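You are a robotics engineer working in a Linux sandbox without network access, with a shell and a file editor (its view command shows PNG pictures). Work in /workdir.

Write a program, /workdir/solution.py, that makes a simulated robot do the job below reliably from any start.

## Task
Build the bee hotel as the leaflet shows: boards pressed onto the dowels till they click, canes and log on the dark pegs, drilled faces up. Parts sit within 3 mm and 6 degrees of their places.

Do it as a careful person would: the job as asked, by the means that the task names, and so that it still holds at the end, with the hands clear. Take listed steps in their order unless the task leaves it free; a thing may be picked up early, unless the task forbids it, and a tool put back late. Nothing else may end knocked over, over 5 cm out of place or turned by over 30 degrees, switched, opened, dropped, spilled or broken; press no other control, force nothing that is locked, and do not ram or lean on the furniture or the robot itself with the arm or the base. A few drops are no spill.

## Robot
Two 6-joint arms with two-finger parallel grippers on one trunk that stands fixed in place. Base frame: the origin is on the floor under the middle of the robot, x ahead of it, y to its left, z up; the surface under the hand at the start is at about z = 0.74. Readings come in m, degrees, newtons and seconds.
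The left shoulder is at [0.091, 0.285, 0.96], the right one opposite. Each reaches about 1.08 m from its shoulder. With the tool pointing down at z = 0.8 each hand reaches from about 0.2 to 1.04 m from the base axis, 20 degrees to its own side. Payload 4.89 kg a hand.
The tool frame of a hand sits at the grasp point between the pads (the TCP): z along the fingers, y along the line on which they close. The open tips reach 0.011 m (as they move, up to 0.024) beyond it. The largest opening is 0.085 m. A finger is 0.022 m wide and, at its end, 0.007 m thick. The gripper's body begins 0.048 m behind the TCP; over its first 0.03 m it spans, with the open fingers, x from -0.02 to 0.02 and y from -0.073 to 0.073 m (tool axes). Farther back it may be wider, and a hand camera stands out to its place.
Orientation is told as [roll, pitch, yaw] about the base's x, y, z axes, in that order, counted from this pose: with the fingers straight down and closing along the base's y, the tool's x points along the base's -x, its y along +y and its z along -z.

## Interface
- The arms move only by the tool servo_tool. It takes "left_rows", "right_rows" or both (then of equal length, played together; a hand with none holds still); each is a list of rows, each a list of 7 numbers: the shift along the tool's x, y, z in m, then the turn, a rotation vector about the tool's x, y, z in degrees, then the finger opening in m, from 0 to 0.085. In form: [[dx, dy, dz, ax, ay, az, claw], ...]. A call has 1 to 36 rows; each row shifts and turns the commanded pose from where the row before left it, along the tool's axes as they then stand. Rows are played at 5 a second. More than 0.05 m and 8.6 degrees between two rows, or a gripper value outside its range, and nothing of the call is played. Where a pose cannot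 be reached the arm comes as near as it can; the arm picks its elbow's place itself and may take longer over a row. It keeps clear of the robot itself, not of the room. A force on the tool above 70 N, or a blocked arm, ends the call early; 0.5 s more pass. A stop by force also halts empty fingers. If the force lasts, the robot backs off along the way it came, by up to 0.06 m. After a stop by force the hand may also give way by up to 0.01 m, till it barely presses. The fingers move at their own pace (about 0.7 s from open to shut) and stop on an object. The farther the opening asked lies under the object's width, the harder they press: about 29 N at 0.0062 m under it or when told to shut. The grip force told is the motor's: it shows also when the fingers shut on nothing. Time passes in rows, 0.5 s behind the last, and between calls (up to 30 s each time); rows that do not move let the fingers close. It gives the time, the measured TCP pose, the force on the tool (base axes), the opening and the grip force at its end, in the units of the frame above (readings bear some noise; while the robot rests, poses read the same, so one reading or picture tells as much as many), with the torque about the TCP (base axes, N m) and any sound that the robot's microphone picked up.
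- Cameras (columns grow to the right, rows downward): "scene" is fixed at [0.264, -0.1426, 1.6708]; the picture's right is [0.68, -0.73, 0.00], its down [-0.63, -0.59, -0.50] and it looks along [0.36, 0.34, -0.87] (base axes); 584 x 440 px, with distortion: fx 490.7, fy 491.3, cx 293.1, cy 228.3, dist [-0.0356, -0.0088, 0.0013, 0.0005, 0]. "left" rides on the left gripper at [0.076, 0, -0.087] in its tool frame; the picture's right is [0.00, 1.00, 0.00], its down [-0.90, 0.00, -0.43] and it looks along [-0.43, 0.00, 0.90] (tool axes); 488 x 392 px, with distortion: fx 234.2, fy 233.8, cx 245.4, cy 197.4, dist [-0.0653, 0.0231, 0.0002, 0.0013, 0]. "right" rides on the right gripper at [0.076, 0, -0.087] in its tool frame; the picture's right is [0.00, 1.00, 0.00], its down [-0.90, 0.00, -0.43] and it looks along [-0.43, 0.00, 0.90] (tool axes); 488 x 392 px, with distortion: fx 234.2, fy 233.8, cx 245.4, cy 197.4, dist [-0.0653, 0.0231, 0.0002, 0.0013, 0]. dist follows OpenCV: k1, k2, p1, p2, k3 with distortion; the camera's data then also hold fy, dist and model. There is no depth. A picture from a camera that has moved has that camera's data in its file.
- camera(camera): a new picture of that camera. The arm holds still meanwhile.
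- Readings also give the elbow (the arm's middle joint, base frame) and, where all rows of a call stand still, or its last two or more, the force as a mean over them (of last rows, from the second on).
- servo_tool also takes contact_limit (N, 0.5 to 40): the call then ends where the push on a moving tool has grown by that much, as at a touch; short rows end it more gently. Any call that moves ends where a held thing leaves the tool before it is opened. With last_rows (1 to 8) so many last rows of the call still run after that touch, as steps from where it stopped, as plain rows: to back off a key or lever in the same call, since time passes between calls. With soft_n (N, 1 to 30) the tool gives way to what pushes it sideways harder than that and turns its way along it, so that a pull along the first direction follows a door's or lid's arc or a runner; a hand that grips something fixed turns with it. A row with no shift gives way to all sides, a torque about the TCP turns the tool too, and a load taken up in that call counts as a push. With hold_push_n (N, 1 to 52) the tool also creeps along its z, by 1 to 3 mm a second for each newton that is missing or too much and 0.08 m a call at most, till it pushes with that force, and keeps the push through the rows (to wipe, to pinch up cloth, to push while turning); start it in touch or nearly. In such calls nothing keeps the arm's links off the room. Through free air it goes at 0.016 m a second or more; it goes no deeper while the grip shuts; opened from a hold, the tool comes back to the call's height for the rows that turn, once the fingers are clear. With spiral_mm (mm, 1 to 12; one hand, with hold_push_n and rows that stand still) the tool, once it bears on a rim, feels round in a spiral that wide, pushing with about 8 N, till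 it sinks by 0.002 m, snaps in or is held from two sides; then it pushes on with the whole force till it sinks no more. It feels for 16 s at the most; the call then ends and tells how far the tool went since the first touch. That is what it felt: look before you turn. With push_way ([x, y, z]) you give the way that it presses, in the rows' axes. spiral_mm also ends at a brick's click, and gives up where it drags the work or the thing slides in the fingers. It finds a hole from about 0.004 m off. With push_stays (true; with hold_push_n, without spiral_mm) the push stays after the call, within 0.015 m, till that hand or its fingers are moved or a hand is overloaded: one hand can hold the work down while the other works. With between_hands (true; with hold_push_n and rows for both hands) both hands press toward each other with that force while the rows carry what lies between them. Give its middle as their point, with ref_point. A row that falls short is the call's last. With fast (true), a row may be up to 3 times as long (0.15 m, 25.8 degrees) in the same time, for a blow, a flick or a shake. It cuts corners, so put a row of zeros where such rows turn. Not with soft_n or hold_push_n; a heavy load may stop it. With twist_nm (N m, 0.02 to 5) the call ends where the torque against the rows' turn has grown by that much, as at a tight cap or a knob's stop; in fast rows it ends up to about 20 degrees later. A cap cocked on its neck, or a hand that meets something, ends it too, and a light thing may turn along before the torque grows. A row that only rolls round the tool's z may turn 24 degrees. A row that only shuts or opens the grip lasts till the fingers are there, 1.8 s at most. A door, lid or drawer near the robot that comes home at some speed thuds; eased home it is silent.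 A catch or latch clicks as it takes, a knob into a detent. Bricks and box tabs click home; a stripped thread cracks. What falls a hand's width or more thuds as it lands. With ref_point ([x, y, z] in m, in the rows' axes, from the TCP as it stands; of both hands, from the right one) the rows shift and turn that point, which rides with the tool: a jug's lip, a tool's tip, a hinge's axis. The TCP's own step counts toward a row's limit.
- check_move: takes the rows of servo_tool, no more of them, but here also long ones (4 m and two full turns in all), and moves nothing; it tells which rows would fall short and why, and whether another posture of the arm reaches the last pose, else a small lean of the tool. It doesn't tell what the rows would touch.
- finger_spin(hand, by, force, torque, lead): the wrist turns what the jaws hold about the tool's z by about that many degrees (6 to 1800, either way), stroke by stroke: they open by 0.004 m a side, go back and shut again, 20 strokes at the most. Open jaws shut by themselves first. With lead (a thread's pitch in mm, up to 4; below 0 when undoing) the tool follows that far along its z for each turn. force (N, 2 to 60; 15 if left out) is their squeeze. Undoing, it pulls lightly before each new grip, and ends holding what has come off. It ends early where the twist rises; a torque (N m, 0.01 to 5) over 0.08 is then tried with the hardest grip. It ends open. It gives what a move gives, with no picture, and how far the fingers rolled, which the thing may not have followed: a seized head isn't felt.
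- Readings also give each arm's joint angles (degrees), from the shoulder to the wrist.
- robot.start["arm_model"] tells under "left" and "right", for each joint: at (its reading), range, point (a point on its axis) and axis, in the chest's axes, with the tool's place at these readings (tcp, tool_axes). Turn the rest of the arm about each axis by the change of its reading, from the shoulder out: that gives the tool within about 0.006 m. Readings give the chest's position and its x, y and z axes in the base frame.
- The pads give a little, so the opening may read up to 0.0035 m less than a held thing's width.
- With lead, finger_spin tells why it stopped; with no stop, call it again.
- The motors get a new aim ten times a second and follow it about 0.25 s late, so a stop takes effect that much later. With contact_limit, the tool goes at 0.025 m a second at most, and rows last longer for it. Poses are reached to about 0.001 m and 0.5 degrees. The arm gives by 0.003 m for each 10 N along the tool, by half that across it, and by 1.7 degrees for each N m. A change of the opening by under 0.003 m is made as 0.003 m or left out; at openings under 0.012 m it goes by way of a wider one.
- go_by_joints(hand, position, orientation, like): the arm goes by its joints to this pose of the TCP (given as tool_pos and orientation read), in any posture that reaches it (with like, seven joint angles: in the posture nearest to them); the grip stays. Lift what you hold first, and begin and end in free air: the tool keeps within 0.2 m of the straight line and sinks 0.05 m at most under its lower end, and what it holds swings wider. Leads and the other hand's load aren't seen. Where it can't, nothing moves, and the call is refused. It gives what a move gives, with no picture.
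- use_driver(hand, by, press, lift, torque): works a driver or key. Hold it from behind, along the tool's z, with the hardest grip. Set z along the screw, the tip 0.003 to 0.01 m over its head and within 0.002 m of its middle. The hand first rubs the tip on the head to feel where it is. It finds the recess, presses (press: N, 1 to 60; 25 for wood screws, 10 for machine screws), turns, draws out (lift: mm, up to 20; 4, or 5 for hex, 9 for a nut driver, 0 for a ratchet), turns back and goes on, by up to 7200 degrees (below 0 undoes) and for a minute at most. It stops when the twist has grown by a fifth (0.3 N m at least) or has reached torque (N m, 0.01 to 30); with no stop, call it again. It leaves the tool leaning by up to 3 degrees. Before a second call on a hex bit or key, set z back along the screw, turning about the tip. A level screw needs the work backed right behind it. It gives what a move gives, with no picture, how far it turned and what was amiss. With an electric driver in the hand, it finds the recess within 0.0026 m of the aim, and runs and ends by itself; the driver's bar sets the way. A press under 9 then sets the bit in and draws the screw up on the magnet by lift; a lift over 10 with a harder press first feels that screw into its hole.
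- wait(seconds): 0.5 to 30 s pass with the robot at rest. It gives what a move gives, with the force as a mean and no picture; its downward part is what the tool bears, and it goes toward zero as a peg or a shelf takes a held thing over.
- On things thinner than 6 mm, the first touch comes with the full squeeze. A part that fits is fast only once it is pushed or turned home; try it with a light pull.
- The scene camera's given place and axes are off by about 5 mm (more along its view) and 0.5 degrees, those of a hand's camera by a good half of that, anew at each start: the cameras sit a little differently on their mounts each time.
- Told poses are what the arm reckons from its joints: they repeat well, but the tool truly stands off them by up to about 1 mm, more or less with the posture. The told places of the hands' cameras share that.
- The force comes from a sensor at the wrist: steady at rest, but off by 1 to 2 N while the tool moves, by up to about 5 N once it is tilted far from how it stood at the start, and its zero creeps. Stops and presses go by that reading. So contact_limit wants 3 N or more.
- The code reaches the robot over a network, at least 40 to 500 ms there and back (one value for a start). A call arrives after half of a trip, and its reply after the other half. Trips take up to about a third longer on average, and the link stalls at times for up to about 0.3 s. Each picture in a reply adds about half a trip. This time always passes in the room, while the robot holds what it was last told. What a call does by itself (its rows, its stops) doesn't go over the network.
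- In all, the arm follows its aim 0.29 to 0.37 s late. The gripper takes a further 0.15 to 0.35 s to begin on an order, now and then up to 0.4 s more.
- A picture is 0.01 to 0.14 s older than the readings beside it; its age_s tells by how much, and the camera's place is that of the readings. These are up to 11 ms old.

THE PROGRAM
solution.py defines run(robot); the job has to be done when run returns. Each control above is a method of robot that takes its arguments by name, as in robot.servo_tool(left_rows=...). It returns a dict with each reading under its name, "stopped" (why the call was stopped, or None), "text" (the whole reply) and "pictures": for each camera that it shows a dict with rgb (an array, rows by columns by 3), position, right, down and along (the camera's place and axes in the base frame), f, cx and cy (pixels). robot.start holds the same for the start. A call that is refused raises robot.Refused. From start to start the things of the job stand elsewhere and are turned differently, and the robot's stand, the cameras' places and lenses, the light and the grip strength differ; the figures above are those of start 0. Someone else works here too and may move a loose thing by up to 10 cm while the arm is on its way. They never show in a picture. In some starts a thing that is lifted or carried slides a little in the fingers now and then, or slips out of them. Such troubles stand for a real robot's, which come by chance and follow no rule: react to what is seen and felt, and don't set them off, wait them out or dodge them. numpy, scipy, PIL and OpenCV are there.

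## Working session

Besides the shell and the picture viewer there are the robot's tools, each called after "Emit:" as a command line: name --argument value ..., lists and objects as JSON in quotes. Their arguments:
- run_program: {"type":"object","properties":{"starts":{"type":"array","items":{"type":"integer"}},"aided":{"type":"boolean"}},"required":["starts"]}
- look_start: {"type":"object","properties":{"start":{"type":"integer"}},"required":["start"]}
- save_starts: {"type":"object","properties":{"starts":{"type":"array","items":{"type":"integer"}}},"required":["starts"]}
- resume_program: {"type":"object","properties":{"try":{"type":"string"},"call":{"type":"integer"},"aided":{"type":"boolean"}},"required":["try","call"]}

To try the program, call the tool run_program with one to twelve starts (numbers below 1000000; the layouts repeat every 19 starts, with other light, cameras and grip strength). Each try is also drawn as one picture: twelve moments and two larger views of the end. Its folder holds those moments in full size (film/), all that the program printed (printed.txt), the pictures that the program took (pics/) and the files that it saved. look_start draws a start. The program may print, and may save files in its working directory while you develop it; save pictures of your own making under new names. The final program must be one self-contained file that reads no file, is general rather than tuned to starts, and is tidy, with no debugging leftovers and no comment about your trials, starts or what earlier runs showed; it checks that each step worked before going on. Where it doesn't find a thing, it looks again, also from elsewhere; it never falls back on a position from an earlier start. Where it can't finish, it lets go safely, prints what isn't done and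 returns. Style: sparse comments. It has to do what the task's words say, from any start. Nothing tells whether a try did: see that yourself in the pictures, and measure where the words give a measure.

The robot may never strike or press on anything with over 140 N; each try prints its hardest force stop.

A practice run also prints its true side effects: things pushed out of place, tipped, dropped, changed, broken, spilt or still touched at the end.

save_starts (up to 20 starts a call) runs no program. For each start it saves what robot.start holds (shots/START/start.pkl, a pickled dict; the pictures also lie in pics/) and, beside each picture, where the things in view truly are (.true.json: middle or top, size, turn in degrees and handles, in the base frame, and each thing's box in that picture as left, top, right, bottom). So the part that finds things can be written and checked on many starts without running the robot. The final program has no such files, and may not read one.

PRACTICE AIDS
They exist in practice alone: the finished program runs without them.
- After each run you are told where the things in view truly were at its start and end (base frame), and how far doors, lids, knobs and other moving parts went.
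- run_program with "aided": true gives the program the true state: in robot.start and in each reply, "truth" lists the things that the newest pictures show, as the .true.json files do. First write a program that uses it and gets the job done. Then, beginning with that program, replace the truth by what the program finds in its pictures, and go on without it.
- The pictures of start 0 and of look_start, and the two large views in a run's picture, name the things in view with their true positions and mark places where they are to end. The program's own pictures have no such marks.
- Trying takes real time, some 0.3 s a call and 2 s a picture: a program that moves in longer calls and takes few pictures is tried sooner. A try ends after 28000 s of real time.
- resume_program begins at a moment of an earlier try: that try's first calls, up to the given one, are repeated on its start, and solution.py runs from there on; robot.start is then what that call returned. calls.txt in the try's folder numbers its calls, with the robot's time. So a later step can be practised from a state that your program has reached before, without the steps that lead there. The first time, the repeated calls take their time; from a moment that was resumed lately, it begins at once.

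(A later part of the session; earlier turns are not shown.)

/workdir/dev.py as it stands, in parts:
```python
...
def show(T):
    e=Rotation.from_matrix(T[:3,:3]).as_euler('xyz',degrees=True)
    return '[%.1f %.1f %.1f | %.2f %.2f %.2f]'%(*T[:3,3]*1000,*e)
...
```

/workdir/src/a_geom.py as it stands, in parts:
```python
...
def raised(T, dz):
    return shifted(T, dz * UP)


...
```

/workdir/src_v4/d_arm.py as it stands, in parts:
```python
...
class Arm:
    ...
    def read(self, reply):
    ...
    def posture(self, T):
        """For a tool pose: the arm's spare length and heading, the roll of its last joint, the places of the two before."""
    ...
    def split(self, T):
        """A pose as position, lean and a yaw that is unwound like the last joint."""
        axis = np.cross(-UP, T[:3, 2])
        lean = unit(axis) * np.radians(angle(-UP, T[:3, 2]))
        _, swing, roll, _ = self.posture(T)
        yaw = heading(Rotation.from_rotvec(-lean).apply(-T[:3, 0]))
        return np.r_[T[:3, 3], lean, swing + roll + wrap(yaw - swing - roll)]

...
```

```bash
cd /workdir; cat src/b_view.py src/c_detect.py
```

```text
# ---------------------------------------------------------------- pictures

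MOUNT = pose((0.076, 0, -0.087), turn("zy", [90, -25.42]))
GAMMA = 1.6


class View:
    """A hand camera's picture, with that hand's pose and shape and the correction of the camera's mount."""

    def __init__(self, picture, tool, hand, fix):
        self.tool, self.hand, self.fix = tool, hand, fix
        self.focal = np.array([picture["f"], picture.get("fy", picture["f"])])
        self.centre = np.array([picture["cx"], picture["cy"]])
        self.dist = np.array(picture.get("dist", np.zeros(5)), float)
        self.rgb = np.asarray(picture["rgb"], np.float32)[..., :3]
        self.size = np.array(self.rgb.shape[1::-1])

    @property
    def T(self):
        return self.tool @ MOUNT @ self.fix

    def project(self, P):
        T = self.T
        c = (P - T[:3, 3]) @ T[:3, :3]
        depth = np.maximum(c[..., 2], 1e-3)
        x, y = c[..., 0] / depth, c[..., 1] / depth
        r = np.minimum(x * x + y * y, 4)
        k1, k2, p1, p2, k3 = self.dist
        g = 1 + r * (k1 + r * (k2 + r * k3))
        uv = [x * g + 2 * p1 * x * y + p2 * (r + 2 * x * x), y * g + p1 * (r + 2 * y * y) + 2 * p2 * x * y]
        return np.stack(uv, -1) * self.focal + self.centre

    def sees(self, P, blockers=(), grow=0.5 * MM):
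        """Which points are in the picture, and not behind the hand or a blocker."""
        uv = self.project(P)
        seen = ((uv > 3) & (uv < self.size - 4)).all(1)
        eye = self.T[:3, 3]
        for shape, T, by in [(self.hand, self.tool, 0.5 * MM)] + [(s, T, grow) for s, T in blockers]:
            if seen.any():
                seen[seen] = shape.hit(apply(inv(T), eye), (P[seen] - eye) @ T[:3, :3], by) > 1
        return seen

    def cover(self, shape, T):
        """A mask of where a shape lies in the picture."""
        mask = np.zeros(self.rgb.shape[:2], np.uint8)
        for solid in shape.solids:
            P = solid.corners[solid.edges[:, :2]]
            P = apply(T, (P[:, :1] + np.linspace(0, 1, 12)[:, None] * (P[:, 1:] - P[:, :1])).reshape(-1, 3))
            P = P[apply(inv(self.T), P)[:, 2] > 0.02]
            if len(P):
                cv2.fillConvexPoly(mask, cv2.convexHull(self.project(P).astype(np.int32)), 1)
        return mask

    def edges(self, shape, T, blockers, floor, pixels=2.5):
        """The shape's visible edges as points and directions in its own frame."""
        eye = apply(inv(T), self.T[:3, 3])
        P, D = shape.outline(eye, pixels * np.linalg.norm(eye - shape.middle) / self.focal[0])
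        W = apply(T, P)
        keep = (W[:, 2] > floor + 2 * MM) & self.sees(W, blockers)
        if keep.any():
            keep[keep] = shape.hit(eye, P[keep] - eye, -0.2 * MM) > 1
        return P[keep], D[keep]

    def match(self, W, directions, reach):
        """Looks across each edge point for a step in colour: normals, places along them, strengths, weights."""
        uv = self.project(W)
        tangent = self.project(W + 1e-4 * directions) - uv
        stretch = np.linalg.norm(tangent, axis=1) * np.linalg.norm(W - self.T[:3, 3], axis=1) / (1e-4 * self.focal[0])
        tangent = unit(tangent)
        normal = tangent[:, ::-1] * [1, -1]
        offsets = np.arange(-reach - 1.5, reach + 1.6, 0.5)
        line = uv[:, None] + offsets[:, None] * normal[:, None]
        profile = sum(sample(self.rgb, line + k * tangent[:, None], cv2.INTER_CUBIC) for k in (-1, 0, 1)).clip(0) / 3
        contrast, g = (np.linalg.norm(p[:, 4:] - p[:, :-4] + p[:, 3:-1] - p[:, 1:-3], axis=2) for p in (profile, profile**GAMMA))
        contrast = (contrast / np.sqrt(profile[:, 2:-2].sum(2) + 40))[:, 1:-1] * (g[:, 1:-1] > g[:, :-2]) * (g[:, 1:-1] >= g[:, 2:])
        offsets = offsets[3:-3]
        k = np.argmax(contrast * np.exp(-((offsets / reach) ** 2)), 1)
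        i = np.arange(len(k))
        a, b, c = g[i, k], g[i, k + 1], g[i, k + 2]
        offset = offsets[k] + 0.25 * np.clip((a - c) / np.minimum(a - 2 * b + c, -1e-6), -1, 1)
        return normal, (uv * normal).sum(1) + offset, np.clip((contrast[i, k] - 0.4) / 1.2, 0, 1), stretch.clip(0, 1)

    def errors(self, W, normal, target):
        """Pixel errors across the edges, and their gradients by the points."""
        here = (self.project(W) * normal).sum(1)
        gradient = np.stack([(self.project(W + d) * normal).sum(1) - here for d in np.eye(3) * 1e-5], 1) / 1e-5
        return here - target, gradient


def sample(image, uv, mode=cv2.INTER_LINEAR):
    uv = uv.astype(np.float32)
    return cv2.remap(image, uv[..., 0], uv[..., 1], mode, borderMode=cv2.BORDER_REPLICATE)


def freedom(mm, degrees):
    return np.r_[np.array(mm) * MM, np.radians(degrees)]


RESTING = freedom((30, 30, 0.5), (0.1, 0.1, 20))
TUMBLED = freedom((10, 10, 10), (10, 10, 10))
HELD = freedom((1.5, 0.3, 3), (0.6, 1.5, 0.3))
SEATED = freedom((1.5, 1.5, 1), (2, 2, 1))
CAMERA = freedom((3, 3, 3), (0.4, 0.4, 0.4))


def levers(W, gradient, frame):
    return np.c_[gradient @ frame[:3, :3], np.cross(W - frame[:3, 3], gradient) @ frame[:3, :3]]


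def fit(thing, views, others=(), free=RESTING, frame=None, reaches=(6, 4, 2.5, 1.5), calibrate=False):
    """Moves the thing's outline onto the edges in the views: its pose, and the share of edges that agree.

    free is the expected error along and about the axes of frame. With calibrate, the views' common
    camera correction is refined in place as well.
    """
    frame = pose(thing.middle) if frame is None else frame
    others = [o for o in others if o is not thing]
    spread = np.r_[free, CAMERA if calibrate else np.full(6, 1e-9)]
    if thing.kind in ROUND and abs(thing.T[:3, 2] @ frame[:3, 2]) > 0.9:
        spread[5] = 1e-9
    v = np.r_[np.zeros(6), twist(views[0].fix) if calibrate else np.zeros(6)]
    T, share = thing.T, 0.0
    for reach in reaches:
        found = []
        for view in views:
            P, D = view.edges(thing.shape, T, [(o.shape, o.T) for o in others], thing.floor)
            if len(P):
                found.append((view, P, *view.match(apply(T, P), D @ T[:3, :3].T, reach)))
        if sum(len(f[1]) for f in found) < 12:
            return thing.T, 0.0
        normals, strength, length = (np.concatenate([f[k] for f in found]) for k in (2, 4, 5))
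        for _ in range(4):
            errors, rows = [], []
            for view, P, normal, target, *_ in found:
                W = apply(T, P)
                error, gradient = view.errors(W, normal, target)
                errors.append(error)
                rows.append(np.c_[levers(W, gradient, frame), -levers(W, gradient, view.T)])
            error, J = np.concatenate(errors), np.concatenate(rows) * spread
            weight = strength * length / (1 + (error / (0.3 * reach)) ** 2) / (0.5 * reach) ** 2
            v -= spread * np.linalg.solve(J.T * weight @ J + np.eye(12), J.T @ (weight * error) + v / spread)
            T = frame @ nudge(v[:6]) @ inv(frame) @ thing.T
            if calibrate:
                views[0].fix[:] = nudge(v[6:])
        weights = length[:, None] * normals**2
        share = float(np.mean(strength * (np.abs(error) < 0.9) @ weights / (weights.sum(0) + 1e-9)))
    return T, share


def refit(thing, views, others=()):
    """The best fit of a resting thing from several starts round its pose."""
    fits = []
    for x, y in itertools.product((0, -3, 3), repeat=2):
        start = Thing(thing.kind, shifted(thing.T, (x * MM, y * MM, 0)), thing.floor, thing.shape)
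        fits.append(fit(start, views, [o for o in others if o is not thing]))
        if fits[-1][1] > 0.8:
            break
    return max(fits, key=lambda f: f[1])


def settle(thing, views, others):
    """The best fit of a thing that may lie in any attitude, from several starts round its pose."""
    rng, best = np.random.default_rng(0), (thing.T, 0.0)
    for k in range(6):
        frame = best[0] @ pose(thing.shape.middle) @ nudge(rng.normal(0, 0.4 * TUMBLED) * (k > 0))
        start = Thing(thing.kind, frame @ pose(-thing.shape.middle))
        best = max(best, fit(start, views, others, TUMBLED, frame, (8, 6, 4, 3, 2)), key=lambda f: f[1])
        if best[1] > 0.85:
            break
    return best


# ---------------------------------------------------------------- finding things

CELL = 1.5 * MM
BENCH = np.array([[0.42, -0.42], [1.14, 0.92]])
TONES = np.array([[0, 1, 0], [1, -1, 0], [0, -1, 1]], np.float32).T

# Brightness, redness and blueness against the table's, as logarithms: of the parts' tops and of their flanks.
TOPS = {
    "cross": (0.55, -0.19, 0.13),
    "log": (0.62, -0.18, 0.13),
    "block": (0.47, -0.06, 0.01),
    "side": (0.17, -0.78, 0.72),
    "roof": (-0.69, 0.76, 0.21),
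    "cane": (0.4, -0.16, -0.22),
}
FLANKS = {
    "cross": (0.45, -0.14, 0.06),
    "log": (-0.5, -0.07, 0.09),
    "block": (0.4, -0.02, -0.07),
    "side": (-0.1, -0.77, 0.7),
    "roof": (-0.72, 0.82, 0.19),
    "cane": (0.25, -0.12, -0.35),
}

# The height of each kind's foot where it is laid out, and the height up to which its rack hides it.
STORED = {"cane": (0.752, 0.752), "log": (TABLE, TABLE), "block": (TABLE, TABLE)}
STORED.update({kind: (0.748, 0.772) for kind in DOWEL_SPAN})


def grid(area, z, cell):
    x, y = np.mgrid[area[0, 0]:area[1, 0]:cell, area[0, 1]:area[1, 1]:cell]
    return np.stack([x, y, np.full(x.shape, z)], -1)


@functools.lru_cache(16)
def tones(view):
    """The picture in colours relative to the table's, and a mask of what the hand leaves free."""
    P = grid(BENCH + [[0.1, 0.1], [-0.12, -0.24]], TABLE, 0.01).reshape(-1, 3)
    image = np.log(view.rgb + 4) @ TONES
    seen = sample(cv2.blur(image, (3, 3)), view.project(P[view.sees(P)])[None])[0]
    table = seen[np.argsort(seen[:, 1] - seen[:, 2])[len(seen) * 4 // 5]]
    for _ in range(3):
        table = np.median(seen[np.abs(seen - table)[:, 1:].max(1) < 0.12], 0)
    mask = np.float32(1 - view.cover(view.hand, view.tool))
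    return image - table, cv2.erode(mask, np.ones((7, 7)), borderValue=0)


def likeness(image, colour):
    spread = np.array([0.4, 0.07, 0.07]) + np.array([0, 0.25, 0.25]) * np.hypot(*colour[1:])
    return np.exp(-0.5 * (((image - colour) / spread) ** 2).sum(-1)).astype(np.float32)


def level(view, area, z):
    """The view's tones laid onto a level plane, and how well it sees each cell."""
    P = grid(area, z, CELL)
    image, mask = tones(view)
    uv = view.project(P).astype(np.float32)
    nearness = (0.35 / np.linalg.norm(P - view.T[:3, 3], axis=2)).astype(np.float32)
    return sample(image, uv), cv2.remap(mask, uv, None, cv2.INTER_NEAREST) * nearness**3


def evidence(views, area, z, colour):
    """Maps over a level plane, as means of the views: edge directions at doubled angles, and likeness in colour."""
    total, weights = 0, 0.1
    for view in views:
        image, weight = level(view, area, z)
        gx, gy = (cv2.Sobel(image, -1, *d) * [1, 2, 2] / 8 for d in ((0, 1), (1, 0)))
        xx, xy, yy = (gx * gx).sum(2), (gx * gy).sum(2), (gy * gy).sum(2)
        scale = xx + yy + 0.07**2
        total = total + weight * np.stack([(xx - yy) / scale, 2 * xy / scale, likeness(image, colour)])
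        weights = weights + weight
    return [cv2.GaussianBlur(m.astype(np.float32), (0, 0), 0.7) for m in total / weights]


def candidates(thing, colour, views, area, count):
    """The poses, moved and turned on the level, whose outline from above fits the views best.

    The colour is that of the top of the thing's first solid.
    """
    shape, first = thing.shape, thing.shape.solids[0]
    rest = shifted(thing.T, -apply(thing.T, first.middle) * [1, 1, 0])
    eye = apply(inv(rest), 50 * UP)
    P, D = shape.outline(eye, MM)
    on = np.flatnonzero((shape.hit(eye, P - eye, -0.2 * MM) > 1) & (np.abs(D @ rest[2, :3]) < 0.1))
    on = on[:: len(on) // (60 if len(shape.solids) == 1 else 120) + 1]
    P, D = apply(rest, P[on]), D[on] @ rest[:3, :3].T
    across, heights = 2 * np.arctan2(D[:, 0], -D[:, 1]), np.round(P[:, 2] / MM)
    levels = [(heights == z, evidence(views, area, z * MM, colour)) for z in set(heights) if np.mean(heights == z) > 0.1]
    z = apply(rest, first.corners)[:, 2].max()
    face = grid(np.array([[-1, -1], [1, 1]]) * first.radius, z - 3 * MM, CELL).reshape(-1, 3)
    face = face[np.isfinite(first.hit(eye, apply(inv(rest), face) - eye, -MM))]
    face = face[np.random.default_rng(0).permutation(len(face))[:40]]
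    like = evidence(views, area, z, colour)[2]
    cells = np.flatnonzero(cv2.blur(like, (9, 9)) > 0.12)

    def around(image, cells, offsets):
        return image.take(cells[:, None] + np.round(offsets[:, :2] / CELL).astype(int) @ [image.shape[1], 1], mode="wrap")

    span = 360 if thing.kind == "back" else 360 // len(turns(thing.kind)) if thing.upright else 180
    best, angles = np.zeros_like(like), np.zeros_like(like)
    for degrees in np.arange(0, span, 2 if thing.kind == "back" else 4):
        R, double = turn("z", degrees), across + 2 * np.radians(degrees)
        filled = around(like, cells, face @ R.T).mean(1)
        good = np.flatnonzero(filled > min(np.sort(filled)[-6000:].min(initial=1), 1 if thing.kind == "back" else 0.15))
        at, edges = cells[good], 0
        for on, (cos, sin, _) in levels:
            edges += around(cos, at, P[on] @ R.T) @ np.cos(double[on]) + around(sin, at, P[on] @ R.T) @ np.sin(double[on])
        score = filled[good] * edges / sum(on.sum() for on, _ in levels)
        better = score > best.flat[at]
        best.flat[at[better]], angles.flat[at[better]] = score[better], degrees
    peaks = np.argwhere((best == cv2.dilate(best, np.ones((25, 25)))) & (best > 0.02))
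    peaks = sorted(map(tuple, peaks), key=lambda p: -best[p])[:count]
    return [(float(best[p]), flat(*(area[0] + np.array(p) * CELL), 0, angles[p]) @ rest) for p in peaks]


def detect(kind, count, views, known):
    """Up to count things of a kind that stand as they are laid out, apart from the known ones."""
    foot, floor = STORED[kind]
    rated = []
    for score, T in candidates(Thing(kind, pose(foot * UP)), TOPS[kind], views, BENCH, count + 3):
        thing = Thing(kind, T, floor)
        thing.T, share = fit(thing, views, known, reaches=(4, 3, 2))
        note("candidate", kind, show(thing.T), score, share)  #dev
        if share > 0.55 and score * share > 0.06:
            rated.append((score * share, thing))
    found = []
    for _, thing in sorted(rated, key=lambda r: -r[0]):
        if len(found) < count and all(thing.gap(o) > -2 * MM for o in found + known):
            found.append(thing)
    return found


def tumbled(kind, views, known, area, count):
    """Rough poses, in any attitude, at which the part covers most of its colour in the views."""
    shape, rng = SHAPES[kind], np.random.default_rng(len(known))
    solid, corners = shape.solids[0], shape.corners - shape.middle
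    skin = rng.uniform(corners.min(0), corners.max(0), (20000, 3))
    depths = (skin + shape.middle) @ solid.normals.T - solid.depths
    on = np.flatnonzero(np.abs(depths.max(1) + MM) < 0.5 * MM)[:240]
    skin, normals = np.float32(skin[on]), np.float32(solid.normals[depths[on].argmax(1)])
    gains = []
    for view in views:
        image, mask = tones(view)
        like = likeness(cv2.GaussianBlur(image, (0, 0), 1), FLANKS[kind])
        like -= 0.4 + 0.7 / 255 * cv2.medianBlur(np.uint8(255 * like), 151)
        gain = mask * np.where(sum(view.cover(t.shape, t.T) for t in known), 0.15 * like, like)
        lens = np.array([[view.focal[0], 0, view.centre[0]], [0, view.focal[1], view.centre[1]], [0, 0, 1]])
        gains.append((cv2.undistort(gain, lens, view.dist), np.float32(lens @ view.T[:3, :3].T), view.T[:3, 3]))

    def rate(p, R):
        p[:, 2] = np.maximum(p[:, 2], TABLE - (R[:, 2] @ corners.T).min(1))
        total = 0
        for gain, matrix, eye in gains:
            x, y, z = np.float32(matrix @ R).transpose(1, 0, 2) @ skin.T + np.float32(matrix @ (p - eye).T)[..., None]
            facing = (np.float32(unit(eye - p)[:, None] @ R)[:, 0] @ normals.T).clip(0)
            z = z.clip(0.01)
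            total = total + (facing * cv2.remap(gain, x / z, y / z, cv2.INTER_LINEAR)).mean(1)
        return total

    pool = []
    for _ in range(int(np.prod(area[1] - area[0]) * 80) + 1):
        p = rng.uniform((*area[0], TABLE - 0.02), (*area[1], TABLE + 0.08), (3000, 3))
        R = Rotation.random(len(p), rng).as_matrix()
        pool.append((rate(p, R), p, R))
    best, p, R = map(np.concatenate, zip(*pool))
    for size, number in zip(np.geomspace(1, 0.05, 150), np.geomspace(2000, 100, 150)):
        keep = np.argsort(-best)[: int(number)]
        best, p, R = best[keep], p[keep], R[keep]
        q = p + rng.normal(0, 0.012 * size, p.shape)
        S = Rotation.from_rotvec(rng.normal(0, 0.3 * size, p.shape)).as_matrix() @ R
        score = rate(q, S)
        better = score > best
        best[better], p[better], R[better] = score[better], q[better], S[better]
    found = []
    for k in np.argsort(-best):
        T = pose(p[k], R[k]) @ pose(-shape.middle)
        if len(found) < count and all(shape.distances(apply(inv(F) @ T, shape.corners)).max() > 7 * MM for F in found):
            found.append(T)
    return found if best.max() > 0.004 * len(views) else []


def tint(thing, views, others):
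    """How much of what the views show of the thing has its hue."""
    P, blockers = thing.core, [(o.shape, o.T) for o in others]
    seen = [sample(tones(view)[0], view.project(P)[None])[0][view.sees(P, blockers)] for view in views]
    seen = np.concatenate(seen + [np.zeros((1, 3))])
    seen[:, 0] = (seen[:, 0] + 2 * FLANKS[thing.kind][0]) / 3
    return likeness(seen, FLANKS[thing.kind]).mean()


def strays(kind, views, known, area):
    """Where a stray part may be, the likeliest first, each with the share of its edges that agree.

    It is sought by its colour in any attitude, and by its outline where it stands or lies flat.
    """
    poses = tumbled(kind, views, known, area, 3)
    for (degrees, colours), height in itertools.product(((0, TOPS), (90, FLANKS)), (0, 0.025)):
        resting = Thing(kind, raised(on_table(kind, turn("x", degrees)), height))
        poses += [T for _, T in candidates(resting, colours[kind], views, area, 15) if Thing(kind, T).possible(known)][:2]
    found = []
    for T, share in sorted((settle(Thing(kind, T), views, known) for T in poses), key=lambda f: -f[1]):
        thing = Thing(kind, T)
        if thing.possible(known) and tint(thing, views, known) > 0.45:
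            found.append((thing, share))
    return found


def drilled(thing, views, others):
    """How plainly the views show holes where the thing's pose has them: below 0 for a plain face, 0 for an unseen one."""
    dark, plain = (apply(thing.T, P) for P in marks(thing.kind))
    normal = thing.T[:3, 2] * (-1 if thing.kind in DOWEL_SPAN else 1)
    blockers, verdict = [(o.shape, o.T) for o in others], 0
    for view in views:
        sight = view.T[:3, 3] - dark.mean(0)
        clarity = normal @ sight / (sight @ sight)
        seen = [P[view.sees(P, blockers) & (P[:, 2] > TABLE + 2 * MM)] for P in (dark, plain)]
        if clarity > 0.8 and min(map(len, seen)) > 1:
            a, b = (sample(tones(view)[0], view.project(P)[None])[0, :, 0].mean() for P in seen)
            verdict += (clarity - 0.8) * np.clip(b - a - 0.2, -0.2, 0.4)
    return verdict


class Bench:
    """Maps of the table top: how far each cell is from anything but bare wood, and how high the leaflet rises."""

    def __init__(self, views):
        bare, white, seen = 0, 0, 0.05
        for view in views:
            image, weight = level(view, BENCH, TABLE)
            bright, red, blue = cv2.split(cv2.blur(image, (5, 5)))
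            bare = bare + weight * ((np.hypot(red, blue) < 0.11) & (np.abs(bright) < 0.6))
            white = white + weight * ((bright > 0.2) & (red > -0.65) & (blue > 0.22))
            seen = seen + weight
        free = cv2.medianBlur(np.uint8(bare > 0.4 * seen), 19)
        self.rooms = CELL * (cv2.distanceTransform(free, cv2.DIST_L2, 5) - cv2.distanceTransform(1 - free, cv2.DIST_L2, 5))
        self.cells = grid(BENCH, TABLE, CELL)
        table = self.cells[self.rooms > 0.02]
        self.front, self.end = table[:, 0].min() - 0.02, table[:, 1].max() + 0.02
        paper = (cv2.blur(np.float32(white / seen), (21, 21)) > 0.3) & (self.cells[..., 0] > self.front + 0.2)
        paper = cv2.dilate(np.uint8(np.maximum.accumulate(paper)), np.ones((1, 15)))
        self.heights = np.minimum(2.1 * CELL * np.cumsum(paper, 0), 0.28)

    def at(self, values, P):
        return values[tuple(((P[:, :2] - BENCH[0]) / CELL).astype(int).clip(0, np.array(values.shape) - 1).T)]

    def room(self, P):
        return self.at(self.rooms, P)

    def clears(self, P, margin):
        """Whether points keep that far off the leaflet and off the wall at the table's left end."""
        return (P[:, 2] > TABLE + self.at(self.heights, P + (margin, 0, 0))).all() and P[:, 1].max() < self.end + 0.005 - margin
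```

```bash
cd /workdir; ls; ls runs 2>/dev/null | tail -20; D=$(ls -d */036_start1002 036_start1002 2>/dev/null | head -1); echo $D; ls $D; cat $D/printed.txt; sed -n 940,1010p $D/calls.txt | cut -c1-220
```

```text
acc.py
acc2.py
base.py
build.sh
cam.py
clean.py
core.py
dev.py
drop.py
ds.py
exp1.py
exp10.py
exp2.py
exp3.py
exp4.py
exp5.py
exp6.py
exp7.py
exp8.py
exp9.py
lg.sh
lib.py
mont.py
pics
res.sh
runs
seq.py
shots
solution.py
src
src_v1
src_v2
src_v3
src_v3b
src_v4
start0
summ.py
t1.py
t10.py
t11.py
t12.py
t13.py
t14.py
t15.py
t16.py
t17.py
t18.py
t19.py
t2.py
t20.py
t21.py
t22.py
t23.py
t24.py
t25.py
t26.py
t27.py
t28.py
t29.py
t3.py
t30.py
t31.py
t32.py
t33.py
t34.py
t35.py
t36.py
t37.py
t38.py
t39.py
t4.py
t40.py
t41.py
t42.py
t43.py
t44.py
t45.py
t46.py
t47.py
t48.py
t49.py
t5.py
t50.py
t51.py
t52.py
t53.py
t54.py
t55.py
t56.py
t57.py
t58.py
t59.py
t6.py
t60.py
t7.py
t8.py
t9.py
tmp
truth.py
tum.py
035_start61
035_start62
035_start63
035_start64
035_start65
035_start66
035_start67
035_start68
036_start1000
036_start1001
036_start1002
036_start1003
036_start1004
036_start1005
036_start1006
036_start1007
036_start1008
036_start1009
036_start1010
036_start1011
runs/036_start1002
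calls.txt
film
film.png
pics
printed.txt
solution.py
part 1: the cane left the right hand
part 2: the cane left the right hand
part 15: the cane left the right hand
part 16: the roof left the left hand
part 16: the roof is not where it was
part 17: the roof is not felt where it should be
part 17: the left hand met something on its way down
part 17: the left hand met something on its way down
part 17: the left hand met something on its way down
part 17: the left hand met something on its way down
part 17: the left hand met something on its way down
part 17: the left hand met something on its way down
part 17: the left hand met something on its way down
Stopped: the left hand met something on its way down. Not built in: roof
940 1852.7 s servo_tool
941 1854.3 s servo_tool
942 1859.6 s servo_tool
943 1860.9 s wait
944 1861.2 s camera
945 1865.1 s servo_tool
946 1866.4 s wait
947 1866.8 s camera
948 1870.5 s servo_tool
949 1871.8 s wait
950 1872.0 s camera
951 1875.9 s servo_tool
952 1877.2 s wait
953 1877.5 s camera
954 1883.1 s servo_tool
955 1886.5 s servo_tool
956 1889.2 s servo_tool
957 1895.6 s servo_tool
958 1897.1 s servo_tool
959 1903.2 s servo_tool
960 1904.5 s wait
961 1904.8 s camera
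962 1908.5 s servo_tool
963 1909.9 s wait
964 1910.2 s camera
965 1913.9 s servo_tool
966 1915.2 s wait
967 1915.5 s camera
968 1919.4 s servo_tool
969 1920.7 s wait
970 1921.0 s camera
971 1940.4 s servo_tool
972 1944.6 s servo_tool
973 1947.2 s servo_tool
974 1953.1 s servo_tool
975 1954.7 s servo_tool
976 1958.2 s servo_tool
977 1963.6 s servo_tool
978 1972.8 s servo_tool
979 1974.7 s servo_tool
980 1976.5 s servo_tool
981 1977.7 s servo_tool
982 1981.3 s servo_tool
983 1986.8 s servo_tool
984 1989.1 s servo_tool
985 1990.4 s wait
986 1990.8 s camera
987 1995.0 s servo_tool
988 1996.3 s wait
989 1996.6 s camera
990 2010.7 s servo_tool
991 2012.0 s wait
992 2012.3 s camera
993 2018.4 s servo_tool
994 2019.7 s wait
995 2020.0 s camera
996 2024.0 s servo_tool
997 2025.3 s wait
998 2025.6 s camera
999 2030.4 s servo_tool
1000 2034.5 s servo_tool
1001 2037.3 s servo_tool
1002 2039.0 s servo_tool
1003 2040.5 s servo_tool
1004 2044.1 s servo_tool
1005 2049.6 s servo_tool
1006 2058.8 s servo_tool
1007 2060.0 s servo_tool
1008 2061.8 s servo_tool
1009 2063.1 s servo_tool
1010 2066.7 s servo_tool
```

```bash
cd /workdir; cat dev.py; cat drop.py; cat build.sh
```

```text
import json as _json, warnings as _w; _w.simplefilter('ignore',UserWarning)
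def load_view(path,opening=0.085,fix=None):
    p=_json.load(open(path.replace('.png','.json'))); p['rgb']=cv2.imread(path)[...,::-1].copy()
    u,_,v=np.linalg.svd(np.array([p['right'],p['down'],p['along']],float).T)
    return View(p,pose(p['position'],u@v)@inv(MOUNT),gripper(round(opening/MM)),np.eye(4) if fix is None else fix)
def pack(v):
    return dict(rgb=v.rgb.astype(np.uint8),f=v.focal[0],fy=v.focal[1],cx=v.centre[0],cy=v.centre[1],dist=v.dist,tool=v.tool,fix=v.fix.copy())
def unpack(p,opening=85): return View(p,p['tool'],gripper(opening),p['fix'])
def from_truth(t):
    kind=[k for k in SHAPES if k in t['name']][0]
    c=t['centre']
    if kind=='back': return Thing(kind,flat(c[0],c[1],TABLE+PLATE,t['yaw']))
    return Thing(kind,flat(c[0],c[1],t['foot_top_z'][0],t['yaw']+(90 if kind=='side' else 0)),0.772 if kind in DOWEL_SPAN else t['foot_top_z'][0])
def overlay(view,things,scale=2,others=None,crop=None):
    im=cv2.resize(view.rgb.astype(np.uint8)[...,::-1],None,fx=scale,fy=scale,interpolation=cv2.INTER_CUBIC)
    for t in things:
        P,D=view.edges(t.shape,t.T,[(o.shape,o.T) for o in (others or things) if o is not t],t.floor)
        if len(P):
            for p in (view.project(apply(t.T,P))+.5)*scale: cv2.circle(im,(int(p[0]),int(p[1])),scale//4,(255,255,0),-1)
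    if crop: im=im[crop[1]*scale:crop[3]*scale,crop[0]*scale:crop[2]*scale]
    return im
def show(T):
    e=Rotation.from_matrix(T[:3,:3]).as_euler('xyz',degrees=True)
    return '[%.1f %.1f %.1f | %.2f %.2f %.2f]'%(*T[:3,3]*1000,*e)
def tshow(T):
    v=twist(T); return '[%.2f %.2f %.2f | %.2f %.2f %.2f]'%(*v[:3]*1000,*np.degrees(v[3:]))
_LOG=None
def note(*a):
    print(*[round(x,3) if isinstance(x,(float,np.floating)) else x for x in a],file=_LOG,flush=True)
def log_reply(arm,reply):
    extra=[l[:110].replace('the force on the tool changed by as much as was asked; the commanded pose now lies on the r','touch') for l in reply['text'].split('\n') if l and not l.startswith(('left','right','clock','chest'))]
    if extra: note('      >',reply.get('clock'),arm.name,extra)

import pickle as _pickle, os as _os, time as _time
RESUME=None
class Spy:
    calls=0; truth=None
    def __init__(s,r): global _LOG; _LOG=open('log.txt','w'); Spy.tl=open('truth.jsonl','w'); s._r=r; s.start=r.start; s.Refused=r.Refused
    def __getattr__(s,n):
        f=getattr(s._r,n)
        def g(**k):
            Spy.calls+=1; o=f(**k)
            if n=='camera':
                Spy.truth=o.get('truth'); Spy.pic=Spy.calls
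                if Spy.truth: Spy.tl.write(_json.dumps(dict(call=Spy.calls,clock=o.get('clock'),position=list(map(float,o['pictures'][k['camera']]['position'])),truth=Spy.truth),default=lambda x:np.asarray(x).tolist())+'\n'); Spy.tl.flush()
            return o
        return g
def true_load(arm,thing):
    if not Spy.truth: return ''
    c=[t for t in Spy.truth if thing.kind in t['name']]
    if not c: return ''
    t=min(c,key=lambda t:np.linalg.norm(t['centre']-thing.middle))
    d=(t['centre']-thing.middle)@thing.T[:3,:3]*1000
    return 'true %s tilt %s'%(np.round(d,1),t['tilt']) if np.linalg.norm(d)<40 else ''
def checkpoint(job):
    b=job.bench
    st=dict(calls=Spy.calls,hotel=job.hotel.T,n=len(job.built),loose=[(t.kind,t.T,t.floor) for t in job.loose],racks=[(t.kind,t.T) for t in job.racks],bench=(b.rooms.astype(np.float16),b.heights.astype(np.float16),b.front,b.end),fix=(job.left.fix,job.right.fix),claw=job.left.claw)
    import gzip
    _pickle.dump(st,gzip.open('state_%02d.pkl'%len(job.built),'wb')); note('checkpoint',len(job.built),'call',Spy.calls,STEPS[len(job.built)].kind,'cpu %.0f'%_time.process_time())
    if len(job.built)>=STOPAT: raise SystemExit('stop')
def restore(job):
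    if not RESUME: return
    import gzip
    st=_pickle.load(gzip.open(RESUME,'rb')); Spy.calls=st['calls']
    job.built=list(STEPS[:st['n']]); sh=SHAPES['back']
    for s in job.built: sh=sh.joined(SHAPES[s.kind],s.place)
    job.hotel=Thing('back',st['hotel'],shape=sh); job.loose=[Thing(*t[:3]) for t in st['loose']]; job.racks=[Thing(*t) for t in st['racks']]
    b=job.bench=Bench.__new__(Bench); b.rooms,b.heights,b.front,b.end=st['bench']; b.rooms=b.rooms.astype(np.float32); b.heights=b.heights.astype(np.float32); b.cells=grid(BENCH,TABLE,CELL)
    b.cells=b.cells[:,:b.rooms.shape[1]]
    job.left.fix[:],job.right.fix[:]=st['fix']; job.left.claw=st['claw']

MAXTROUBLE=99; STOPAT=99
def stop_here():
    global MAXTROUBLE
    MAXTROUBLE-=1
    if MAXTROUBLE<0: raise SystemExit('too many troubles')

class Drop:
    due=None; clock=0; done=set(); rng=None; job=None
DROPS=None; ORDER=None; CHANCE=1.0
_read,_play,_seize,_init=Arm.read,Arm.play,Arm.seize,Job.__init__
def _i(self,robot):
    if ORDER:
        first=[STEPS[k] for k in ORDER]; STEPS[:]=first+[s for k,s in enumerate(STEPS) if k not in ORDER]
    _init(self,robot); Drop.job=self
    Drop.seed=int(abs(robot.start['left_tool_pos'][0]*1e4)+robot.start['pictures']['left']['f']*1000)
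Job.__init__=_i
def _r(self,reply):
    Drop.clock=reply.get('clock',Drop.clock); _read(self,reply)
Arm.read=_r
def _s(self,kind,grip,T):
    n=len(Drop.job.built); Drop.due=None
    if n not in Drop.done and (DROPS is None or n in DROPS):
        Drop.done.add(n); rng=np.random.default_rng([Drop.seed,n])
        if rng.random()<CHANCE: Drop.due=rng.uniform(0.8,8); Drop.t0=None
    _seize(self,kind,grip,T)
Arm.seize=_s
def _p(self,rows,**options):
    if self.load and Drop.due is not None:
        if Drop.t0 is None: Drop.t0=Drop.clock
        k=max(int((Drop.t0+Drop.due-Drop.clock)/0.2)-2,0)
        if k<len(rows):
            Drop.due=None; kind=self.load.kind; wide=min(self.opening+0.008,OPEN); self.load=None
            self.read(self.robot.servo_tool(**{self.name+'_rows':[[*map(float,r),0.0 if i<k else wide] for i,r in enumerate(list(rows)[:k+3])]}))
            self.grip(wide); self.grip(0); note('DROPPED',kind,show(self.T))
            raise Trouble('let go on purpose')
    return _play(self,rows,**options)
Arm.play=_p
#!/bin/bash
cd /workdir; cat src/*.py "$@" > solution.py
```

```bash
cd /workdir; cat > tmp/probe.py <<'EOF'

def run(robot):
    r=robot.start
    print(r['text'])
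    arm=Arm(robot,'left'); arm.claw=0.04
    print(show(arm.T), arm.force, arm.posture(arm.T))
    for k in range(4):
        rows=arm.rows([raised(arm.T,-0.03)],0.01)
        rep=robot.servo_tool(left_rows=[[*map(float,x),arm.claw] for x in rows],contact_limit=5)
        arm.read(rep)
        print(k,rep['stopped'],show(arm.T),arm.force,rep['left_elbow'],rep['left_joint angles'])
        print([l for l in rep['text'].split('\n') if not l.startswith(('left','right','chest'))])
        if k==0: robot.camera(camera='scene'); robot.camera(camera='left')
    robot.camera(camera='scene'); robot.camera(camera='left')
EOF
./build.sh dev.py tmp/probe.py; ls runs/036_start1002/pics | tail -5; ls runs/036_start1002/film
```

```text
990_left.png
993_left.json
993_left.png
996_left.json
996_left.png
00_0s.png
01_49s.png
02_138s.png
03_244s.png
04_406s.png
05_624s.png
06_856s.png
07_1113s.png
08_1386s.png
09_1718s.png
10_2125s.png
11_2497s.png
```

Emit:
resume_program --try "036_start1002" --call 978

```text
start 1002: the program ran to its end; ended at 1988 s after 8 calls; force stops 0; side effects: pressed on wallx- with the arm or base; picture: runs/037_start1002/film.png
truly, at the start (base frame, m): back board middle [0.802, 0.191, 0.796], turned -101.0 degrees; cross board middle [0.601, 0.382, 0.783], turned -98.0 degrees; cross board middle [0.66, 0.373, 0.783], turned -98.0 degrees; cross board middle [0.719, 0.365, 0.783], turned -98.0 degrees; side board middle [0.798, 0.054, 0.783], turned -90.0 degrees; roof board middle [0.803, 0.566, 0.798], turned -118.0 degrees; side board middle [0.798, -0.006, 0.783], turned -90.0 degrees; drilled block middle [0.628, 0.116, 0.782], turned -29.0 degrees; drilled block middle [0.637, 0.216, 0.782], turned 85.0 degrees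; drilled log middle [0.592, -0.099, 0.782], turned 99.0 degrees; bamboo cane middle [0.744, -0.129, 0.794], turned -72.0 degrees; bamboo cane middle [0.759, -0.175, 0.794], turned -72.0 degrees; bamboo cane middle [0.774, -0.221, 0.794], turned -72.0 degrees; bamboo cane middle [0.79, -0.114, 0.794], turned -72.0 degrees; bamboo cane middle [0.805, -0.16, 0.794], turned -72.0 degrees; bamboo cane middle [0.82, -0.206, 0.794], turned -72.0 degrees
truly, at the end (base frame, m): back board middle [0.798, 0.192, 0.796], turned -101.0 degrees; cross board middle [0.715, 0.208, 0.787], turned -101.0 degrees; side board middle [0.749, 0.146, 0.787], turned -101.0 degrees; roof board middle [0.569, 0.506, 0.746], turned -151.0 degrees; side board middle [0.77, 0.252, 0.787], turned -101.0 degrees; roof board middle [0.847, 0.223, 0.802], turned 124.0 degrees; drilled block middle [0.739, 0.178, 0.794], turned 79.0 degrees; drilled block middle [0.749, 0.226, 0.794], turned 79.0 degrees; drilled log middle [0.835, 0.184, 0.795], turned 125.0 degrees; bamboo cane middle [0.815, 0.155, 0.795], turned -3.0 degrees; board rack middle [0.66, 0.373, 0.753], turned -98.0 degrees; pink herb label middle [0.643, -0.436, 0.786], turned -90.0 degrees; white herb label middle [0.642, -0.549, 0.786], turned -90.0 degrees; board rack middle [0.797, 0.439, 0.753], turned -159.0 degrees; yellow herb label middle [0.641, -0.605, 0.786], turned -90.0 degrees; label stand middle [0.642, -0.52, 0.755], turned -90.0 degrees
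N', 'stops so far: 1', 'stopped in row 2 (left hand): the arm was blocked (forearm on something outside); the commanded pose is now the measured one']
      > 1980.2 left ['the left forearm leant on something, up to 146 N', 'hardest press of base, trunk or arm so far: 149 N', 'stops so far: 2', 'stopped in row 2 (left hand): the arm was blocked (forearm on something outside); the commanded pose is now th']
1 stopped in row 2 (left hand): the arm was blocked (forearm on something outside); the commanded pose is now the measured one [437.1 552.4 747.7 | -90.20 1.30 -120.10] [ 1.8 -1.2 -2.1] [0.108, 0.739, 1.2369] [-82.7, 49.3, 0.1, 138.0, 97.9, 22.8, -90.8]
['clock: 1980.2', 'the left forearm leant on something, up to 146 N', 'hardest press of base, trunk or arm so far: 149 N', 'stops so far: 2', 'stopped in row 2 (left hand): the arm was blocked (forearm on something outside); the commanded pose is now the measured one']
      > 1983.5 left ['the left forearm leant on something, up to 155 N', 'hardest press of base, trunk or arm so far: 154 N', 'stops so far: 3', 'stopped in row 3 (left hand): the arm was blocked (forearm on something outside); the commanded pose is now th']
2 stopped in row 3 (left hand): the arm was blocked (forearm on something outside); the commanded pose is now the measured one [437.4 552.6 745.8 | -90.60 1.80 -120.30] [ 2.1 -1.  -1.5] [0.1089, 0.74, 1.2359] [-82.6, 49.5, 0.1, 137.9, 98.9, 22.9, -90.4]
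['clock: 1983.5', 'the left forearm leant on something, up to 155 N', 'hardest press of base, trunk or arm so far: 154 N', 'stops so far: 3', 'stopped in row 3 (left hand): the arm was blocked (forearm on something outside); the commanded pose is now the measured one']
      > 1986.5 left ['the left forearm leant on something, up to 160 N', 'hardest press of base, trunk or arm so far: 158 N', 'stops so far: 4', 'stopped in row 3 (left hand): the arm was blocked (forearm on something outside); the commanded pose is now th']
3 stopped in row 3 (left hand): the arm was blocked (forearm on something outside); the commanded pose is now the measured one [437.4 551.9 744.6 | -90.90 2.60 -120.40] [ 1.8 -0.5 -0.4] [0.1089, 0.74, 1.2359] [-82.5, 49.6, 0.1, 138.1, 99.9, 22.9, -90.4]
['clock: 1986.5', 'the left forearm leant on something, up to 160 N', 'hardest press of base, trunk or arm so far: 158 N', 'stops so far: 4', 'stopped in row 3 (left hand): the arm was blocked (forearm on something outside); the commanded pose is now the measured one']
```

```bash
cd /workdir; cat runs/037_start1002/printed.txt | cut -c1-400; ls runs/037_start1002/pics
```

```text
clock: 1972.8
left_tool_pos: [0.436, 0.5507, 0.7486]
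left_orientation: [-90.2, -0.3, 60.0]
left_ft_force: [1.2, -1.1, -0.5]
left_ft_torque: [-0.02, -0.11, 0.1]
left_finger_gap: 0.04
left_finger_force: 0.1
left_joint angles: [-82.9, 49.8, 0.0, 137.7, 96.7, 22.9, -90.9]
left_elbow: [0.1069, 0.741, 1.2339]
right_tool_pos: [0.4495, -0.412, 1.0794]
right_orientation: [0.3, 0.0, 0.2]
right_ft_force: [0.2, 0.8, 0.7]
right_ft_torque: [-0.15, 0.01, 0.0]
right_finger_gap: 0.0336
right_finger_force: 0.2
right_joint angles: [-18.6, -16.8, 0.0, 113.3, 96.4, 89.8, -18.8]
right_elbow: [-0.054, -0.3742, 1.367]
left joints allow a turn about the tool's z of: [80.0, -260.0]
the left forearm leant on something, up to 49 N
chest position: [-0.0002, -0.0026, 0.9599]
chest axes: [[1.0, 0.0, 0.0003], [0.0, 1.0, 0.0027], [-0.0003, -0.0027, 1.0]]
hardest press of base, trunk or arm so far: 48 N
      > 1972.8 left ['the left forearm leant on something, up to 49 N', 'hardest press of base, trunk or arm so far: 48 N']
[436.0 550.7 748.6 | -89.80 0.30 -120.00] [ 1.2 -1.1 -0.5] Posture(spare=np.float64(0.520606778604489), swing=np.float64(82.91683108014395), roll=np.float64(-90.77303809778093), joints=array([[0.22643241, 0.67169901, 0.7477553 ],
       [0.09356248, 0.68911211, 0.84771459]]))
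      > 1976.2 left ['the left forearm leant on something, up to 151 N', 'hardest press of base, trunk or arm so far: 149 N', 'stops so far: 1', 'stopped in row 2 (left hand): the arm was blocked (forearm on something outside); the commanded pose is now th']
0 stopped in row 2 (left hand): the arm was blocked (forearm on something outside); the commanded pose is now the measured one [436.5 551.9 748.7 | -90.00 0.60 -120.10] [ 1.3 -0.7 -1.2] [0.1071, 0.7389, 1.237] [-82.8, 49.4, 0.0, 137.9, 97.2, 22.8, -90.7]
['clock: 1976.2', 'the left forearm leant on something, up to 151 N', 'hardest press of base, trunk or arm so far: 149 N', 'stops so far: 1', 'stopped in row 2 (left hand): the arm was blocked (forearm on something outside); the commanded pose is now the measured one']
      > 1980.2 left ['the left forearm leant on something, up to 146 N', 'hardest press of base, trunk or arm so far: 149 N', 'stops so far: 2', 'stopped in row 2 (left hand): the arm was blocked (forearm on something outside); the commanded pose is now th']
1 stopped in row 2 (left hand): the arm was blocked (forearm on something outside); the commanded pose is now the measured one [437.1 552.4 747.7 | -90.20 1.30 -120.10] [ 1.8 -1.2 -2.1] [0.108, 0.739, 1.2369] [-82.7, 49.3, 0.1, 138.0, 97.9, 22.8, -90.8]
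['clock: 1980.2', 'the left forearm leant on something, up to 146 N', 'hardest press of base, trunk or arm so far: 149 N', 'stops so far: 2', 'stopped in row 2 (left hand): the arm was blocked (forearm on something outside); the commanded pose is now the measured one']
      > 1983.5 left ['the left forearm leant on something, up to 155 N', 'hardest press of base, trunk or arm so far: 154 N', 'stops so far: 3', 'stopped in row 3 (left hand): the arm was blocked (forearm on something outside); the commanded pose is now th']
2 stopped in row 3 (left hand): the arm was blocked (forearm on something outside); the commanded pose is now the measured one [437.4 552.6 745.8 | -90.60 1.80 -120.30] [ 2.1 -1.  -1.5] [0.1089, 0.74, 1.2359] [-82.6, 49.5, 0.1, 137.9, 98.9, 22.9, -90.4]
['clock: 1983.5', 'the left forearm leant on something, up to 155 N', 'hardest press of base, trunk or arm so far: 154 N', 'stops so far: 3', 'stopped in row 3 (left hand): the arm was blocked (forearm on something outside); the commanded pose is now the measured one']
      > 1986.5 left ['the left forearm leant on something, up to 160 N', 'hardest press of base, trunk or arm so far: 158 N', 'stops so far: 4', 'stopped in row 3 (left hand): the arm was blocked (forearm on something outside); the commanded pose is now th']
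3 stopped in row 3 (left hand): the arm was blocked (forearm on something outside); the commanded pose is now the measured one [437.4 551.9 744.6 | -90.90 2.60 -120.40] [ 1.8 -0.5 -0.4] [0.1089, 0.74, 1.2359] [-82.5, 49.6, 0.1, 138.1, 99.9, 22.9, -90.4]
['clock: 1986.5', 'the left forearm leant on something, up to 160 N', 'hardest press of base, trunk or arm so far: 158 N', 'stops so far: 4', 'stopped in row 3 (left hand): the arm was blocked (forearm on something outside); the commanded pose is now the measured one']
1042_scene.json
1042_scene.png
1043_left.json
1043_left.png
1047_scene.json
1047_scene.png
1048_left.json
1048_left.png
```

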